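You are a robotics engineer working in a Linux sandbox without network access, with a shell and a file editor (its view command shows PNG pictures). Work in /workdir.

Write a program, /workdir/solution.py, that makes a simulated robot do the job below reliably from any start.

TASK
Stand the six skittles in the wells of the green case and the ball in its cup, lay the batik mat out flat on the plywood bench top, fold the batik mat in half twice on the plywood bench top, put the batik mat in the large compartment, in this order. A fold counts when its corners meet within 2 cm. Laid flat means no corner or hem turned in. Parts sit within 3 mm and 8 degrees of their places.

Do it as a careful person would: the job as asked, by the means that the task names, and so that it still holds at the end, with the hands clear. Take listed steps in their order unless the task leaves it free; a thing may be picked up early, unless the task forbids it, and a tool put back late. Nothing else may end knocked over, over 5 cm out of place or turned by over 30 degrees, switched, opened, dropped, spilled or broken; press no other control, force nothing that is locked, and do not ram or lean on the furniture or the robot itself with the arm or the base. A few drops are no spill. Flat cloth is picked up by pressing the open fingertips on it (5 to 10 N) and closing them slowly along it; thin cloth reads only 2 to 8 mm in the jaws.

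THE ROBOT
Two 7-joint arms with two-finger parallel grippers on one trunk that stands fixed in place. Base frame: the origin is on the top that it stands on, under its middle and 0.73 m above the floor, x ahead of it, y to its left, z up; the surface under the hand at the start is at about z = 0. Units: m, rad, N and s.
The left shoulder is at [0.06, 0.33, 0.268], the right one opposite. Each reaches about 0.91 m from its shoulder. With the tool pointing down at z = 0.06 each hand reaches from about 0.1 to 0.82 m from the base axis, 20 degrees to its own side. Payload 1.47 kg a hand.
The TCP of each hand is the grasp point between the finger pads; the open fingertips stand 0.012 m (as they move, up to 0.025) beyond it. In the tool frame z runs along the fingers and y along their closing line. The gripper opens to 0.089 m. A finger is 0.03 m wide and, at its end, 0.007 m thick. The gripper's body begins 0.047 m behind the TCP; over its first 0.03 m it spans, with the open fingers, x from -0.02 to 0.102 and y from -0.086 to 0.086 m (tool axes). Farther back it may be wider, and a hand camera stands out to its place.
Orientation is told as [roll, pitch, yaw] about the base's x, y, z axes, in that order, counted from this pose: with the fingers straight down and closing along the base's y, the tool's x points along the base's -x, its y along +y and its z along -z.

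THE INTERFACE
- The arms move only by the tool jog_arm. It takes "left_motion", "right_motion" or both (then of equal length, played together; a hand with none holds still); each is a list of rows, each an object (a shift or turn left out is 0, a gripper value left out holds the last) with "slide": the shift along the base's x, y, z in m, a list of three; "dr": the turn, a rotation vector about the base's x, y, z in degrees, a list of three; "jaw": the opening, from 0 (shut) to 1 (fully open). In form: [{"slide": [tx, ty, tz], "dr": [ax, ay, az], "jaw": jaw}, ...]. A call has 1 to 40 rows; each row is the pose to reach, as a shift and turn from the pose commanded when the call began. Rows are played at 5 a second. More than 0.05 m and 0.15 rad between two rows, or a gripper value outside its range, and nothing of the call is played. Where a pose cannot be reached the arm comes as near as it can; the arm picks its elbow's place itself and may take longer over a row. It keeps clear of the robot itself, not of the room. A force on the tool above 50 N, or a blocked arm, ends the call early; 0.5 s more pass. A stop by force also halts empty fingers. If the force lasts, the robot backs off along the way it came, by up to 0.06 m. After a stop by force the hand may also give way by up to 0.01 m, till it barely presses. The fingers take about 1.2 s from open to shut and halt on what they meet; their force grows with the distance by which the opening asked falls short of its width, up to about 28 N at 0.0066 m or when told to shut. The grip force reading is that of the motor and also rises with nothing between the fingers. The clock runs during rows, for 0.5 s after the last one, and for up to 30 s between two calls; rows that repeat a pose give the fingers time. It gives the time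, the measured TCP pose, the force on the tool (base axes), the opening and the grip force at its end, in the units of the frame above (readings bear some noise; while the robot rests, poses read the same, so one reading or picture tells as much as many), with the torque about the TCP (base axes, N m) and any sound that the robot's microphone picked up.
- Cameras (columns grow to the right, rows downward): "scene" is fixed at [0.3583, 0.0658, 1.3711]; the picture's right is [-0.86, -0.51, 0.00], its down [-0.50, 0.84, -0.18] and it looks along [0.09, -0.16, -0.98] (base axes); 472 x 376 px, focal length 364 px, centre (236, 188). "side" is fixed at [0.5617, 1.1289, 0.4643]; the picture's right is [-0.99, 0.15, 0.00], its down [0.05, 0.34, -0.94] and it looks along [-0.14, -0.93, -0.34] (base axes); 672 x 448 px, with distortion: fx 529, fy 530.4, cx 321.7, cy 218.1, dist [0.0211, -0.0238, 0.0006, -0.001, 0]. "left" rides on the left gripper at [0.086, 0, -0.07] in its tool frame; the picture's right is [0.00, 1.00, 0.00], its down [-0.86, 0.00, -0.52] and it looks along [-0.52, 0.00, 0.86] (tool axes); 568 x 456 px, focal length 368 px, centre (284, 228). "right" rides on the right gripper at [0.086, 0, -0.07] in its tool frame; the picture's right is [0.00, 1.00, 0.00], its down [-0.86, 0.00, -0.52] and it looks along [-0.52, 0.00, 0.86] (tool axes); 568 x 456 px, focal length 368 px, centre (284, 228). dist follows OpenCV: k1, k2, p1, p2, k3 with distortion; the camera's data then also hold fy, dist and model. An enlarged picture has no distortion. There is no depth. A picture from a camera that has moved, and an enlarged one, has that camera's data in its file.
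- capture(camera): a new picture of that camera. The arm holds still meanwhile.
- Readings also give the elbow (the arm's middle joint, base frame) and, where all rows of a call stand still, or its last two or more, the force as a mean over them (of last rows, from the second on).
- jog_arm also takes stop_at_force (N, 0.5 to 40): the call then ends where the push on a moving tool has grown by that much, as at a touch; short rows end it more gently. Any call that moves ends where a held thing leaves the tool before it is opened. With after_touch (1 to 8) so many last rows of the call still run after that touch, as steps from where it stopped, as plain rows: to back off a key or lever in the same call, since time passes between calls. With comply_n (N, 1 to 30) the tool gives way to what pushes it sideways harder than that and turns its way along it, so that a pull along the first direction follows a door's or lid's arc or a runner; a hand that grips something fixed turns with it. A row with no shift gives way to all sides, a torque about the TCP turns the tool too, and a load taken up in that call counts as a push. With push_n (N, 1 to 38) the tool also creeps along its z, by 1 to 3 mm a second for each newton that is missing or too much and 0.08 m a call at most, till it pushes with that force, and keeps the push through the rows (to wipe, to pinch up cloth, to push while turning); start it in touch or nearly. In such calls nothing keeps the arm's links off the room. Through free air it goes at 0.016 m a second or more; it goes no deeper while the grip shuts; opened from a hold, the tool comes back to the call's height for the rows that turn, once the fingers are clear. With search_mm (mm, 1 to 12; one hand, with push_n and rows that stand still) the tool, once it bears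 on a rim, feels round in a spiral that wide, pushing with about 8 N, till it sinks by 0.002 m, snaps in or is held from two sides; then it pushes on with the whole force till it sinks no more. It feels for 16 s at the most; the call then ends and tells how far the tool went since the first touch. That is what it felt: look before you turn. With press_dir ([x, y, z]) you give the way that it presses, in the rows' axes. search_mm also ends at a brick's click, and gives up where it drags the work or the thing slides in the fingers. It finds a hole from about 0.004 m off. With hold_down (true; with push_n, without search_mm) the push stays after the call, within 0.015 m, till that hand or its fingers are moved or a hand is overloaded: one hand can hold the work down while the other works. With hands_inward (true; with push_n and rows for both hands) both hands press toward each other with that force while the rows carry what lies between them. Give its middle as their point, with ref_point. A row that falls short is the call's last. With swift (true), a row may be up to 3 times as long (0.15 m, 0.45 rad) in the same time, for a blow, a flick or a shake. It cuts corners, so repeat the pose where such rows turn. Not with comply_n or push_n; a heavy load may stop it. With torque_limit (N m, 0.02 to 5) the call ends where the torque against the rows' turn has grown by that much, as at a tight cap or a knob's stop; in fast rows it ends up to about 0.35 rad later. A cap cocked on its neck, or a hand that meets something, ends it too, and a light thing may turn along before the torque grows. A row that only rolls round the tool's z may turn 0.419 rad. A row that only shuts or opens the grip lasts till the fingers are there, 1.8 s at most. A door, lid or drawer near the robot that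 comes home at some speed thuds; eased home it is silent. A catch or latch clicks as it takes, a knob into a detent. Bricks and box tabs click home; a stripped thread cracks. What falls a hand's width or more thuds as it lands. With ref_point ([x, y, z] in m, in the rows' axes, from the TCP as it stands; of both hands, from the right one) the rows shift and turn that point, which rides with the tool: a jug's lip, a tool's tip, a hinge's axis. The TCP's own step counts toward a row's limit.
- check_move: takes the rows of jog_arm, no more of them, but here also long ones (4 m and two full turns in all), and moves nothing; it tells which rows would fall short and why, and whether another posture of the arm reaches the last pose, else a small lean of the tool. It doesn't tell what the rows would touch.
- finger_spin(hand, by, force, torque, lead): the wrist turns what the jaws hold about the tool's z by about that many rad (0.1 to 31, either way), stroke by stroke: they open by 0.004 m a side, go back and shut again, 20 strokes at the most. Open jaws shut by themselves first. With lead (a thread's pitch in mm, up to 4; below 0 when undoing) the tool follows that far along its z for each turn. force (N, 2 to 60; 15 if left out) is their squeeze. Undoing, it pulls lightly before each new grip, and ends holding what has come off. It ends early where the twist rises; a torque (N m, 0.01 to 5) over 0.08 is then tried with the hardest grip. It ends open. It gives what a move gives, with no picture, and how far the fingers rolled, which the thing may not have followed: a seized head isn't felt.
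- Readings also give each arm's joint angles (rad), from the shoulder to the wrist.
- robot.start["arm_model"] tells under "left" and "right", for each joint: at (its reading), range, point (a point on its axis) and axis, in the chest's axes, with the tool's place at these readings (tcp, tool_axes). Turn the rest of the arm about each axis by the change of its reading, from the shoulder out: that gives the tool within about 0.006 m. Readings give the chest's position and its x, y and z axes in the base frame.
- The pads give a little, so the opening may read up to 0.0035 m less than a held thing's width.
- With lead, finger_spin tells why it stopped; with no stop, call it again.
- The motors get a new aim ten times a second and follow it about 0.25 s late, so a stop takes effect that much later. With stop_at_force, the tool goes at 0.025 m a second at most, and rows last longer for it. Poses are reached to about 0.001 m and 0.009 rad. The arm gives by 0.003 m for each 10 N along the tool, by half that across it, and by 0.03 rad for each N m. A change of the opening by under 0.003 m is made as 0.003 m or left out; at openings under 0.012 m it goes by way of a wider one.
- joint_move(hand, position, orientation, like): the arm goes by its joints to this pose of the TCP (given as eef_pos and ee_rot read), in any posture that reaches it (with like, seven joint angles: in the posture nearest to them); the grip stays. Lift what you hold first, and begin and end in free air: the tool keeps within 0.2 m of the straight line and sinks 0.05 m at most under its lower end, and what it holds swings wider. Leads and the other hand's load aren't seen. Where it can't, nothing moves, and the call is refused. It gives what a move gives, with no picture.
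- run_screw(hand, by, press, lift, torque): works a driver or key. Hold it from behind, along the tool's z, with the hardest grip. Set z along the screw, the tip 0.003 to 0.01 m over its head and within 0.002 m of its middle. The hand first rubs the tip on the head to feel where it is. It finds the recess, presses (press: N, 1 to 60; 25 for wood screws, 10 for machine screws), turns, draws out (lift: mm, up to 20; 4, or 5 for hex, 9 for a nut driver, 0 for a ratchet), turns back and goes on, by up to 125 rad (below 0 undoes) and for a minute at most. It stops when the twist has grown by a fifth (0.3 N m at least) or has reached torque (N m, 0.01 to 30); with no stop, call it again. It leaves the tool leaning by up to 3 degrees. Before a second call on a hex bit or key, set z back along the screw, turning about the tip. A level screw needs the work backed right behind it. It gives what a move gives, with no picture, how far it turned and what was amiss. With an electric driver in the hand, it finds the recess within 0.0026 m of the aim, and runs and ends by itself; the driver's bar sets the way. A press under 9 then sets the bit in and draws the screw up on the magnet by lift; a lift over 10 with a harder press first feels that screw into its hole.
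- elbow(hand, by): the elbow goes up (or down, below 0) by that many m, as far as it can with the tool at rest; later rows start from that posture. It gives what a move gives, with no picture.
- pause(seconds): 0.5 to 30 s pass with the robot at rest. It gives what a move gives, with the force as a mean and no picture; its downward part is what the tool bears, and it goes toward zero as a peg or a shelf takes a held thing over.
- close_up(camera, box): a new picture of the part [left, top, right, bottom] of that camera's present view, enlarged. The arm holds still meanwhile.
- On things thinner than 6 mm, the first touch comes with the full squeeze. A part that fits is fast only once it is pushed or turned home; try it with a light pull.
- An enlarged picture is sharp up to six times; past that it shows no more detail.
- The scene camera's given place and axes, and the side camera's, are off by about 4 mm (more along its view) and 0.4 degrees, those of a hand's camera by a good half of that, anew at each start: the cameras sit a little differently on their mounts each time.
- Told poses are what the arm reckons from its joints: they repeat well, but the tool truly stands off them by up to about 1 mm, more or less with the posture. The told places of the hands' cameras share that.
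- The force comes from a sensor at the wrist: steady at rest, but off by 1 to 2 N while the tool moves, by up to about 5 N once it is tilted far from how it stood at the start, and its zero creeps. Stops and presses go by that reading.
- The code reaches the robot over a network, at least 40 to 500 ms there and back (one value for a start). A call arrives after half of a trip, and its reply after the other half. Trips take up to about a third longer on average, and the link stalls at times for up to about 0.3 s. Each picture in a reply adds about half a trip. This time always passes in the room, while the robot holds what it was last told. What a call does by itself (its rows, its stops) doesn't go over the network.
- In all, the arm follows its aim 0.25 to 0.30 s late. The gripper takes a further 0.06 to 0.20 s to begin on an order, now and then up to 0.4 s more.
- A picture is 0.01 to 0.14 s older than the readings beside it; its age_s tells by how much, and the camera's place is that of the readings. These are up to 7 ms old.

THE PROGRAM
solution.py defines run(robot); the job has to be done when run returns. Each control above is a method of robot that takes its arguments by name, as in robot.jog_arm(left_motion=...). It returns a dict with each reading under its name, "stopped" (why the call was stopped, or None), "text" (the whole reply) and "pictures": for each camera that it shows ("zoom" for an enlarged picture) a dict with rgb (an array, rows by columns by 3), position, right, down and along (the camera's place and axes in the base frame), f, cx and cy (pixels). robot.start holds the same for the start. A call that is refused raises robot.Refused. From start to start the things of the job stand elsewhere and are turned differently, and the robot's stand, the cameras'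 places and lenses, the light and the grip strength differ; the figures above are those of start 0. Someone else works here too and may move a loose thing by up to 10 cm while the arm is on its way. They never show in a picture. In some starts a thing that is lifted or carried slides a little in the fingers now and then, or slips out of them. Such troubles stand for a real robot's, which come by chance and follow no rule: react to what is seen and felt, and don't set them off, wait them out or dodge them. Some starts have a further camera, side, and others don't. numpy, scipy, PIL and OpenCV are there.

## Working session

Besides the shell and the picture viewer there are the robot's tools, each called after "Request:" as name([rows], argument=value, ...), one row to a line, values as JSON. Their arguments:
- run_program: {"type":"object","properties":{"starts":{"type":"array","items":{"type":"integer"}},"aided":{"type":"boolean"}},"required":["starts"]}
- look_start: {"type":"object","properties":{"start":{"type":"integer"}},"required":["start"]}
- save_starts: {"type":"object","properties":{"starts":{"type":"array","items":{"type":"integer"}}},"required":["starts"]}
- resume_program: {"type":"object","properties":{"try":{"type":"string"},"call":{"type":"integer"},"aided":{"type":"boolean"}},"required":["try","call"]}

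Start 0 reads:
clock: 0.0
left_eef_pos: [0.3946, 0.3026, 0.2839]
left_ee_rot: [0.0, 0.0, 0.002]
left_ft_force: [0.0, 0.0, 0.0]
left_moment: [0.0, 0.0, 0.0]
left_opening: 0.0888
left_gripper_force: 0.0
left_joint angles: [1.344, -0.923, -0.869, 2.286, -0.654, 1.564, -2.41]
left_elbow: [0.0511, 0.5469, 0.472]
right_eef_pos: [0.4579, -0.0676, 0.2584]
right_ee_rot: [0.0, 0.0, 0.002]
right_ft_force: [0.0, 0.0, 0.0]
right_moment: [0.0, 0.0, 0.0]
right_opening: 0.0888
right_gripper_force: 0.0
right_joint angles: [0.487, 0.003, 0.096, 1.948, 0.0, 1.189, -2.559]
right_elbow: [0.1049, -0.3008, 0.5609]
chest position: [-0.0, -0.0002, 0.2681]
chest axes: [[1.0, 0.0004, 0.0], [-0.0004, 1.0, 0.0], [0.0, 0.0, 1.0]]
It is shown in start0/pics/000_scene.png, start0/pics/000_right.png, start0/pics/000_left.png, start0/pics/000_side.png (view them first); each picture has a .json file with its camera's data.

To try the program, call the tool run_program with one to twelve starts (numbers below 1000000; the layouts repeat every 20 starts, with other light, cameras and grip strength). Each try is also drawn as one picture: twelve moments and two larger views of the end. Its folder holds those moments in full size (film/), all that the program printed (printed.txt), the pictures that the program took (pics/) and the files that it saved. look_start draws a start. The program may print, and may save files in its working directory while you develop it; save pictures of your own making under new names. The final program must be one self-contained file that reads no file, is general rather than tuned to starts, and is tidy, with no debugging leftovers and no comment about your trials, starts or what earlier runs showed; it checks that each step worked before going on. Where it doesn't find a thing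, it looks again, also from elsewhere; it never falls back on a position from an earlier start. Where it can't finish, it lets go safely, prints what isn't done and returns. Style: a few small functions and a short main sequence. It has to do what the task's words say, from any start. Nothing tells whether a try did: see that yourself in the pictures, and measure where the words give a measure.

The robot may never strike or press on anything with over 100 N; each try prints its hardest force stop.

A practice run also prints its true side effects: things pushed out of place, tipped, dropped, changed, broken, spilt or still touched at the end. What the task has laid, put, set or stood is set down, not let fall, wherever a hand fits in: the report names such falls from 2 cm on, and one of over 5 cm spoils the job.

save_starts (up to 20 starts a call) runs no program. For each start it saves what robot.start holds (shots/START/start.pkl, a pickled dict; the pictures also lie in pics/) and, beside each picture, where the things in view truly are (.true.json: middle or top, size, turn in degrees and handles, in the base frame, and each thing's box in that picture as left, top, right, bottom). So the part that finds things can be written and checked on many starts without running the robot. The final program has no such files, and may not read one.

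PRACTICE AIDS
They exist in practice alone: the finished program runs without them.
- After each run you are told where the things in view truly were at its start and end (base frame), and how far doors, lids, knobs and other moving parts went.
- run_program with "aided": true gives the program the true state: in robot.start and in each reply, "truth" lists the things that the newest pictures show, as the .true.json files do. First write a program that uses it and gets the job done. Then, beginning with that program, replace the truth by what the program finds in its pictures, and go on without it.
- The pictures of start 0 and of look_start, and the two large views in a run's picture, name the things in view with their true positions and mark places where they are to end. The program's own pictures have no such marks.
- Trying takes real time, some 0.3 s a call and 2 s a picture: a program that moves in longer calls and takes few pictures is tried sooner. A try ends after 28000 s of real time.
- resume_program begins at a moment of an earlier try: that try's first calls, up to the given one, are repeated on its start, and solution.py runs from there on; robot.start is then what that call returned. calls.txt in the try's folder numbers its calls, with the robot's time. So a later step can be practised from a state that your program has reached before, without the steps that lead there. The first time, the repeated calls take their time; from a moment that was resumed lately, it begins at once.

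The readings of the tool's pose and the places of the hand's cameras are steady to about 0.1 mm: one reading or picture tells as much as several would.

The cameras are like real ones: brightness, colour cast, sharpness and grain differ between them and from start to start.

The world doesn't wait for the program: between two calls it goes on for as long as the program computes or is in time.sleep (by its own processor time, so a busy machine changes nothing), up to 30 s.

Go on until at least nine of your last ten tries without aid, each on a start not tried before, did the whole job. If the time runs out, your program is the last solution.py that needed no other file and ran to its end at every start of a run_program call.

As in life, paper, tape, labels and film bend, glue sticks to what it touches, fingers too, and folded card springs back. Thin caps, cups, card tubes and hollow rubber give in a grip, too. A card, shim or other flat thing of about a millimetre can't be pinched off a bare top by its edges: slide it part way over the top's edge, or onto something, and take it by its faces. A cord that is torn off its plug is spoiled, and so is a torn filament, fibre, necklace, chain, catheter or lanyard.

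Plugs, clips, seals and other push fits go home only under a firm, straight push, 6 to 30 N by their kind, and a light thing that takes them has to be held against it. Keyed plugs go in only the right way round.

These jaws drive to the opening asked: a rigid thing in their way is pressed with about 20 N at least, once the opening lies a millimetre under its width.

```bash
cd /workdir; ls -laR . | head -50; nproc; free -g; python3 -c "import cv2, scipy, numpy; print(cv2.__version__, scipy.__version__, numpy.__version__)"; python3 --version; pip list 2>/dev/null
```

```text
.:
total 16
drwxr-xr-x  4 agent agent 4096 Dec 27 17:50 .
drwxr-xr-x 22 root  root  4096 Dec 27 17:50 ..
drwxr-xr-x  2 agent agent 4096 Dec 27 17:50 pics
drwxr-xr-x  3 agent agent 4096 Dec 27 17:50 start0

./pics:
total 8
drwxr-xr-x 2 agent agent 4096 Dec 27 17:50 .
drwxr-xr-x 4 agent agent 4096 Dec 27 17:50 ..

./start0:
total 12
drwxr-xr-x 3 agent agent 4096 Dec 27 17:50 .
drwxr-xr-x 4 agent agent 4096 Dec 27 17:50 ..
drwxr-xr-x 2 agent agent 4096 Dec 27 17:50 pics

./start0/pics:
total 1396
drwxr-xr-x 2 agent agent   4096 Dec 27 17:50 .
drwxr-xr-x 3 agent agent   4096 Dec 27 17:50 ..
-rw-r--r-- 1 agent agent    192 Jan  1  1970 000_left.json
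-rw-r--r-- 1 agent agent 371993 Jan  1  1970 000_left.png
-rw-r--r-- 1 agent agent    193 Jan  1  1970 000_right.json
-rw-r--r-- 1 agent agent 298128 Jan  1  1970 000_right.png
-rw-r--r-- 1 agent agent    197 Jan  1  1970 000_scene.json
-rw-r--r-- 1 agent agent 260069 Jan  1  1970 000_scene.png
-rw-r--r-- 1 agent agent    274 Jan  1  1970 000_side.json
-rw-r--r-- 1 agent agent 470341 Jan  1  1970 000_side.png
2
               total        used        free      shared  buff/cache   available
Mem:               3           0           3           0           0           3
Swap:              0           0           0
4.12.0 1.16.1 2.3.5
Python 3.13.15
```

View /workdir/start0/pics/000_scene.png

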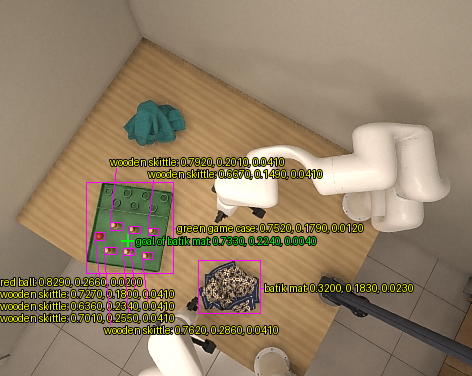

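View /workdir/start0/pics/000_right.png

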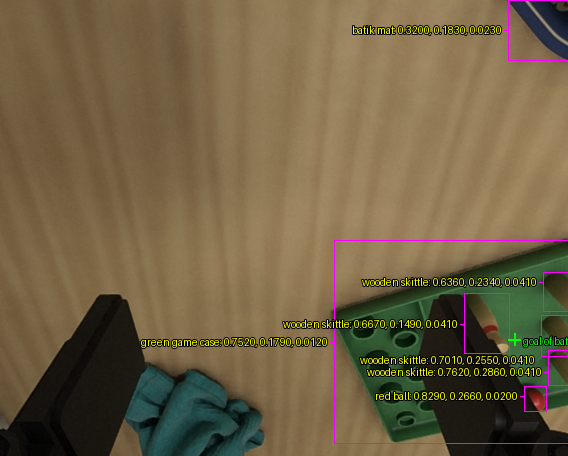

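View /workdir/start0/pics/000_left.png

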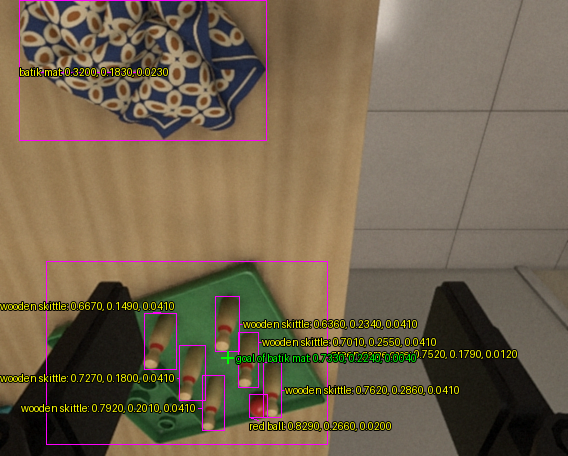

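View /workdir/start0/pics/000_side.png

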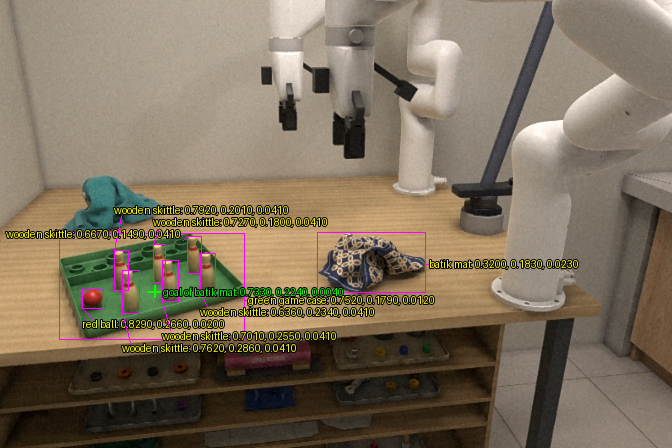

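Request:
save_starts(starts=[0,1,2,3,4,5,6,7,8,9,10,11,12,13,14,15,16,17,18,19])

```text
shots/0: start.pkl, pics/000_scene.true.json, pics/000_right.true.json, pics/000_left.true.json, pics/000_side.true.json
shots/1: start.pkl, pics/000_scene.true.json, pics/000_right.true.json, pics/000_left.true.json, pics/000_side.true.json
shots/2: start.pkl, pics/000_scene.true.json, pics/000_right.true.json, pics/000_left.true.json, pics/000_side.true.json
shots/3: start.pkl, pics/000_scene.true.json, pics/000_right.true.json, pics/000_left.true.json, pics/000_side.true.json
shots/4: start.pkl, pics/000_scene.true.json, pics/000_right.true.json, pics/000_left.true.json, pics/000_side.true.json
shots/5: start.pkl, pics/000_scene.true.json, pics/000_right.true.json, pics/000_left.true.json, pics/000_side.true.json
shots/6: start.pkl, pics/000_scene.true.json, pics/000_right.true.json, pics/000_left.true.json, pics/000_side.true.json
shots/7: start.pkl, pics/000_scene.true.json, pics/000_right.true.json, pics/000_left.true.json, pics/000_side.true.json
shots/8: start.pkl, pics/000_scene.true.json, pics/000_right.true.json, pics/000_left.true.json, pics/000_side.true.json
shots/9: start.pkl, pics/000_scene.true.json, pics/000_right.true.json, pics/000_left.true.json, pics/000_side.true.json
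shots/10: start.pkl, pics/000_scene.true.json, pics/000_right.true.json, pics/000_left.true.json, pics/000_side.true.json
shots/11: start.pkl, pics/000_scene.true.json, pics/000_right.true.json, pics/000_left.true.json, pics/000_side.true.json
shots/12: start.pkl, pics/000_scene.true.json, pics/000_right.true.json, pics/000_left.true.json, pics/000_side.true.json
shots/13: start.pkl, pics/000_scene.true.json, pics/000_right.true.json, pics/000_left.true.json, pics/000_side.true.json
shots/14: start.pkl, pics/000_scene.true.json, pics/000_right.true.json, pics/000_left.true.json, pics/000_side.true.json
shots/15: start.pkl, pics/000_scene.true.json, pics/000_right.true.json, pics/000_left.true.json, pics/000_side.true.json
shots/16: start.pkl, pics/000_scene.true.json, pics/000_right.true.json, pics/000_left.true.json, pics/000_side.true.json
shots/17: start.pkl, pics/000_scene.true.json, pics/000_right.true.json, pics/000_left.true.json, pics/000_side.true.json
shots/18: start.pkl, pics/000_scene.true.json, pics/000_right.true.json, pics/000_left.true.json, pics/000_side.true.json
shots/19: start.pkl, pics/000_scene.true.json, pics/000_right.true.json, pics/000_left.true.json, pics/000_side.true.json
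```

```bash
cd /workdir; cat start0/pics/*.json; ls -R shots | head -40
```

```text
{"position": [0.3093, 0.3025, 0.3535], "right": [-0.0008, 1.0, 0.0012], "down": [0.8562, 0.0, 0.5168], "along": [0.5168, 0.0014, -0.8562], "f": 368.1, "cx": 284.0, "cy": 228.0, "age_s": 0.088}{"position": [0.3724, -0.0681, 0.3301], "right": [-0.0008, 1.0, 0.0013], "down": [0.8558, 0.0, 0.5175], "along": [0.5175, 0.0016, -0.8558], "f": 368.1, "cx": 284.0, "cy": 228.0, "age_s": 0.081}{"position": [0.3583, 0.0658, 1.3711], "right": [-0.8585, -0.5128, 0.0], "down": [-0.5042, 0.844, -0.1828], "along": [0.0938, -0.157, -0.9831], "f": 364.3, "cx": 236.0, "cy": 188.0, "age_s": 0.109}{"position": [0.5617, 1.1289, 0.4643], "right": [-0.9885, 0.1512, 0.0], "down": [0.052, 0.3396, -0.9391], "along": [-0.142, -0.9283, -0.3435], "f": 529.0, "cx": 321.7, "cy": 218.1, "fy": 530.4, "dist": [0.0211, -0.0238, 0.0006, -0.001, 0], "model": "radial", "age_s": 0.107}shots:
0
1
10
11
12
13
14
15
16
17
18
19
2
3
4
5
6
7
8
9

shots/0:
pics
start.pkl

shots/0/pics:
000_left.json
000_left.png
000_left.true.json
000_right.json
000_right.png
000_right.true.json
000_scene.json
000_scene.png
000_scene.true.json
000_side.json
000_side.png
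000_side.true.json
```

```bash
cd /workdir; cat shots/0/pics/000_scene.true.json; echo; cat shots/0/pics/000_left.true.json; echo; python3 -c "
import pickle
d=pickle.load(open('shots/0/start.pkl','rb'))
for k,v in d.items():
    if k=='pictures':
        for c,p in v.items(): print(c,{a:(b.shape if hasattr(b,'shape') and b.ndim>1 else b) for a,b in p.items()})
    else: print(k,':',v)
"
```

```text
{"time_s": 0.0, "things": [{"name": "green game case", "centre": [0.752, 0.179, 0.012], "size": [0.27, 0.3, 0.024], "yaw": 23.0, "tilt": 0, "foot_top_z": [0.0, 0.024], "box": [86, 182, 173, 273]}, {"name": "red ball", "centre": [0.829, 0.266, 0.02], "size": [0.032, 0.032, 0.032], "yaw": 23.0, "tilt": 0, "foot_top_z": [0.004, 0.036], "box": [95, 232, 104, 240]}, {"name": "wooden skittle", "centre": [0.667, 0.149, 0.041], "size": [0.024, 0.024, 0.074], "yaw": 23.0, "tilt": 0, "foot_top_z": [0.004, 0.078], "box": [148, 228, 158, 235]}, {"name": "wooden skittle", "centre": [0.727, 0.18, 0.041], "size": [0.024, 0.024, 0.074], "yaw": 23.0, "tilt": 0, "foot_top_z": [0.004, 0.078], "box": [129, 226, 140, 233]}, {"name": "wooden skittle", "centre": [0.792, 0.201, 0.041], "size": [0.024, 0.024, 0.074], "yaw": 23.0, "tilt": 0, "foot_top_z": [0.004, 0.078], "box": [110, 222, 122, 230]}, {"name": "wooden skittle", "centre": [0.636, 0.234, 0.041], "size": [0.024, 0.024, 0.074], "yaw": 23.0, "tilt": 0, "foot_top_z": [0.004, 0.078], "box": [142, 252, 152, 259]}, {"name": "wooden skittle", "centre": [0.701, 0.255, 0.041], "size": [0.024, 0.024, 0.074], "yaw": 23.0, "tilt": 0, "foot_top_z": [0.004, 0.078], "box": [123, 248, 134, 255]}, {"name": "wooden skittle", "centre": [0.762, 0.286, 0.041], "size": [0.024, 0.024, 0.074], "yaw": 23.0, "tilt": 0, "foot_top_z": [0.004, 0.078], "box": [104,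 247, 116, 254]}, {"name": "batik mat", "centre": [0.32, 0.183, 0.023], "corners": [[0.207, 0.194, 0.005], [0.249, 0.099, 0.005], [0.426, 0.185, 0.001], [0.359, 0.287, 0.019]], "top_z": 0.079, "own_corners": [[0.356, 0.086, 0.001], [0.202, 0.17, 0.005], [0.237, 0.152, 0.013], [0.426, 0.185, 0.001]], "lies_open": 0.24, "box": [198, 260, 260, 313]}, {"name": "plywood bench top", "top": [0.546, -0.058, 0.0], "size": [1.18, 0.86], "yaw": -180.0}, {"name": "large compartment", "top": [0.733, 0.224, 0.004], "size": [0.26, 0.194], "yaw": 23.0}]}
{"time_s": 0.0, "things": [{"name": "green game case", "centre": [0.752, 0.179, 0.012], "size": [0.27, 0.3, 0.024], "yaw": 23.0, "tilt": 0, "foot_top_z": [0.0, 0.024], "box": [46, 261, 327, 444]}, {"name": "red ball", "centre": [0.829, 0.266, 0.02], "size": [0.032, 0.032, 0.032], "yaw": 23.0, "tilt": 0, "foot_top_z": [0.004, 0.036], "box": [249, 394, 267, 417]}, {"name": "wooden skittle", "centre": [0.667, 0.149, 0.041], "size": [0.024, 0.024, 0.074], "yaw": 23.0, "tilt": 0, "foot_top_z": [0.004, 0.078], "box": [144, 313, 176, 369]}, {"name": "wooden skittle", "centre": [0.727, 0.18, 0.041], "size": [0.024, 0.024, 0.074], "yaw": 23.0, "tilt": 0, "foot_top_z": [0.004, 0.078], "box": [179, 345, 205, 400]}, {"name": "wooden skittle", "centre": [0.792, 0.201, 0.041], "size": [0.024, 0.024, 0.074], "yaw": 23.0, "tilt": 0, "foot_top_z": [0.004, 0.078], "box": [202, 375, 224, 430]}, {"name": "wooden skittle", "centre": [0.636, 0.234, 0.041], "size": [0.024, 0.024, 0.074], "yaw": 23.0, "tilt": 0, "foot_top_z": [0.004, 0.078], "box": [215, 296, 239, 351]}, {"name": "wooden skittle", "centre": [0.701, 0.255, 0.041], "size": [0.024, 0.024, 0.074], "yaw": 23.0, "tilt": 0, "foot_top_z": [0.004, 0.078], "box": [238, 332, 258, 387]}, {"name": "wooden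 skittle", "centre": [0.762, 0.286, 0.041], "size": [0.024, 0.024, 0.074], "yaw": 23.0, "tilt": 0, "foot_top_z": [0.004, 0.078], "box": [263, 362, 281, 417]}, {"name": "batik mat", "centre": [0.32, 0.183, 0.023], "corners": [[0.207, 0.194, 0.005], [0.249, 0.099, 0.005], [0.426, 0.185, 0.001], [0.359, 0.287, 0.019]], "top_z": 0.079, "own_corners": [[0.356, 0.086, 0.001], [0.202, 0.17, 0.005], [0.237, 0.152, 0.013], [0.426, 0.185, 0.001]], "lies_open": 0.24, "box": [19, 0, 266, 140]}, {"name": "plywood bench top", "top": [0.546, -0.058, 0.0], "size": [1.18, 0.86], "yaw": -180.0}, {"name": "large compartment", "top": [0.733, 0.224, 0.004], "size": [0.26, 0.194], "yaw": 23.0}]}
stopped : None
text : clock: 0.0
left_eef_pos: [0.3946, 0.3026, 0.2839]
left_ee_rot: [0.0, 0.0, 0.002]
left_ft_force: [0.0, 0.0, 0.0]
left_moment: [0.0, 0.0, 0.0]
left_opening: 0.0888
left_gripper_force: 0.0
left_joint angles: [1.344, -0.923, -0.869, 2.286, -0.654, 1.564, -2.41]
left_elbow: [0.0511, 0.5469, 0.472]
right_eef_pos: [0.4579, -0.0676, 0.2584]
right_ee_rot: [0.0, 0.0, 0.002]
right_ft_force: [0.0, 0.0, 0.0]
right_moment: [0.0, 0.0, 0.0]
right_opening: 0.0888
right_gripper_force: 0.0
right_joint angles: [0.487, 0.003, 0.096, 1.948, 0.0, 1.189, -2.559]
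right_elbow: [0.1049, -0.3008, 0.5609]
chest position: [-0.0, -0.0002, 0.2681]
chest axes: [[1.0, 0.0004, 0.0], [-0.0004, 1.0, 0.0], [0.0, 0.0, 1.0]]
clock : 0.0
left_eef_pos : [0.3946, 0.3026, 0.2839]
left_ee_rot : [0.0, 0.0, 0.002]
left_ft_force : [0.0, 0.0, 0.0]
left_moment : [0.0, 0.0, 0.0]
left_opening : 0.0888
left_gripper_force : 0.0
left_joint angles : [1.344, -0.923, -0.869, 2.286, -0.654, 1.564, -2.41]
left_elbow : [0.0511, 0.5469, 0.472]
right_eef_pos : [0.4579, -0.0676, 0.2584]
right_ee_rot : [0.0, 0.0, 0.002]
right_ft_force : [0.0, 0.0, 0.0]
right_moment : [0.0, 0.0, 0.0]
right_opening : 0.0888
right_gripper_force : 0.0
right_joint angles : [0.487, 0.003, 0.096, 1.948, 0.0, 1.189, -2.559]
right_elbow : [0.1049, -0.3008, 0.5609]
chest position : [-0.0, -0.0002, 0.2681]
chest axes : [[1.0, 0.0004, 0.0], [-0.0004, 1.0, 0.0], [0.0, 0.0, 1.0]]
scene {'position': array([0.3583, 0.0658, 1.3711]), 'right': array([-0.8585, -0.5128,  0.    ]), 'down': array([-0.5042,  0.844 , -0.1828]), 'along': array([ 0.0938, -0.157 , -0.9831]), 'f': 364.3, 'cx': 236.0, 'cy': 188.0, 'age_s': 0.109, 'rgb': (376, 472, 3)}
right {'position': array([ 0.3724, -0.0681,  0.3301]), 'right': array([-8.0e-04,  1.0e+00,  1.3e-03]), 'down': array([0.8558, 0.    , 0.5175]), 'along': array([ 0.5175,  0.0016, -0.8558]), 'f': 368.1, 'cx': 284.0, 'cy': 228.0, 'age_s': 0.081, 'rgb': (456, 568, 3)}
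left {'position': array([0.3093, 0.3025, 0.3535]), 'right': array([-8.0e-04,  1.0e+00,  1.2e-03]), 'down': array([0.8562, 0.    , 0.5168]), 'along': array([ 0.5168,  0.0014, -0.8562]), 'f': 368.1, 'cx': 284.0, 'cy': 228.0, 'age_s': 0.088, 'rgb': (456, 568, 3)}
side {'position': array([0.5617, 1.1289, 0.4643]), 'right': array([-0.9885,  0.1512,  0.    ]), 'down': array([ 0.052 ,  0.3396, -0.9391]), 'along': array([-0.142 , -0.9283, -0.3435]), 'f': 529.0, 'cx': 321.7, 'cy': 218.1, 'fy': 530.4, 'dist': array([ 0.0211, -0.0238,  0.0006, -0.001 ,  0.    ]), 'model': 'radial', 'age_s': 0.107, 'rgb': (448, 672, 3)}
arm_model : {'left': {'at': [1.34443, -0.9238, -0.86848, 2.2869, -0.65485, 1.56382, -2.40995], 'range': [[-3.05433, 3.05433], [-2.02458, 2.05949], [-3.05433, 3.05433], [-0.05236, 3.15905], [-3.05433, 3.05433], [-1.65806, 3.10669], [-3.05433, 3.05433]], 'point': [[0.06, 0.33, 0.0], [0.06, 0.33, 0.0], [0.0075, 0.5578, 0.1767], [0.0512, 0.5469, 0.2037], [0.338, 0.3532, 0.2628], [0.338, 0.3532, 0.2628], [0.3946, 0.3024, 0.1658]], 'axis': [[0.0, 0.0, -1.0], [0.9745, 0.2245, 0.0], [0.1791, -0.7775, -0.6028], [0.5262, 0.5934, -0.6091], [-0.7446, 0.6674, 0.007], [0.6674, 0.7447, -0.0001], [0.0001, 0.0, 1.0]], 'slides': [False, False, False, False, False, False, False], 'tcp': [0.3946, 0.3024, 0.016], 'tool_axes': [[-1.0, -0.0009, 0.0001], [-0.0009, 1.0, 0.0], [-0.0001, 0.0, -1.0]]}, 'right': {'at': [0.48712, 0.00384, 0.09564, 1.94814, -0.00052, 1.18927, -2.55935], 'range': [[-3.05433, 3.05433], [-2.02458, 2.05949], [-3.05433, 3.05433], [-0.05236, 3.15905], [-3.05433, 3.05433], [-1.65806, 3.10669], [-3.05433, 3.05433]], 'point': [[0.06, -0.33, 0.0], [0.06, -0.33, 0.0], [0.061, -0.3295, 0.293], [0.1048, -0.3006, 0.2928], [0.3943, -0.1097, 0.2374], [0.3943, -0.1097, 0.2374], [0.4578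, -0.0679, 0.1404]], 'axis': [[0.0, 0.0, 1.0], [-0.4682, 0.8836, 0.0], [0.0033, 0.0018, 1.0], [-0.5504, 0.8349, 0.0004], [0.7749, 0.511, -0.372], [-0.5506, 0.8348, -0.0001], [0.0003, 0.0001, -1.0]], 'slides': [False, False, False, False, False, False, False], 'tcp': [0.4578, -0.0678, -0.0094], 'tool_axes': [[-1.0, -0.0007, -0.0003], [-0.0007, 1.0, 0.0001], [0.0003, 0.0001, -1.0]]}}
```

```bash
cd /workdir; mkdir -p dev; cat > dev/mont.py <<'E'
import cv2, numpy as np, sys
def mont(files,out,cols,scale=1.0,labels=None):
    ims=[]
    for i,f in enumerate(files):
        im=cv2.imread(f) if isinstance(f,str) else f
        if im is None: continue
        im=cv2.resize(im,None,fx=scale,fy=scale,interpolation=cv2.INTER_AREA if scale<1 else cv2.INTER_CUBIC)
        if labels: cv2.putText(im,str(labels[i]),(4,16),0,0.55,(0,255,255),2)
        ims.append(im)
    h=max(i.shape[0] for i in ims); w=max(i.shape[1] for i in ims)
    rows=(len(ims)+cols-1)//cols
    M=np.zeros((rows*h,cols*w,3),np.uint8)
    for k,im in enumerate(ims):
        M[(k//cols)*h:(k//cols)*h+im.shape[0],(k%cols)*w:(k%cols)*w+im.shape[1]]=im
    cv2.imwrite(out,M)
if __name__=='__main__':
    out=sys.argv[1]; cols=int(sys.argv[2]); sc=float(sys.argv[3]); fs=sys.argv[4:]
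    mont(fs,out,cols,sc,[f.split('/')[-1][:-4] if 'shots' not in f else f.split('/')[1] for f in fs])
E
python3 dev/mont.py dev/m1.png 4 1 $(for i in 0 1 2 3 4 5 6 7 8 9 10 11; do echo shots/$i/pics/000_scene.png; done)
python3 dev/mont.py dev/m2.png 4 1 $(for i in 12 13 14 15 16 17 18 19; do echo shots/$i/pics/000_scene.png; done)
```

```text
(no output)
```

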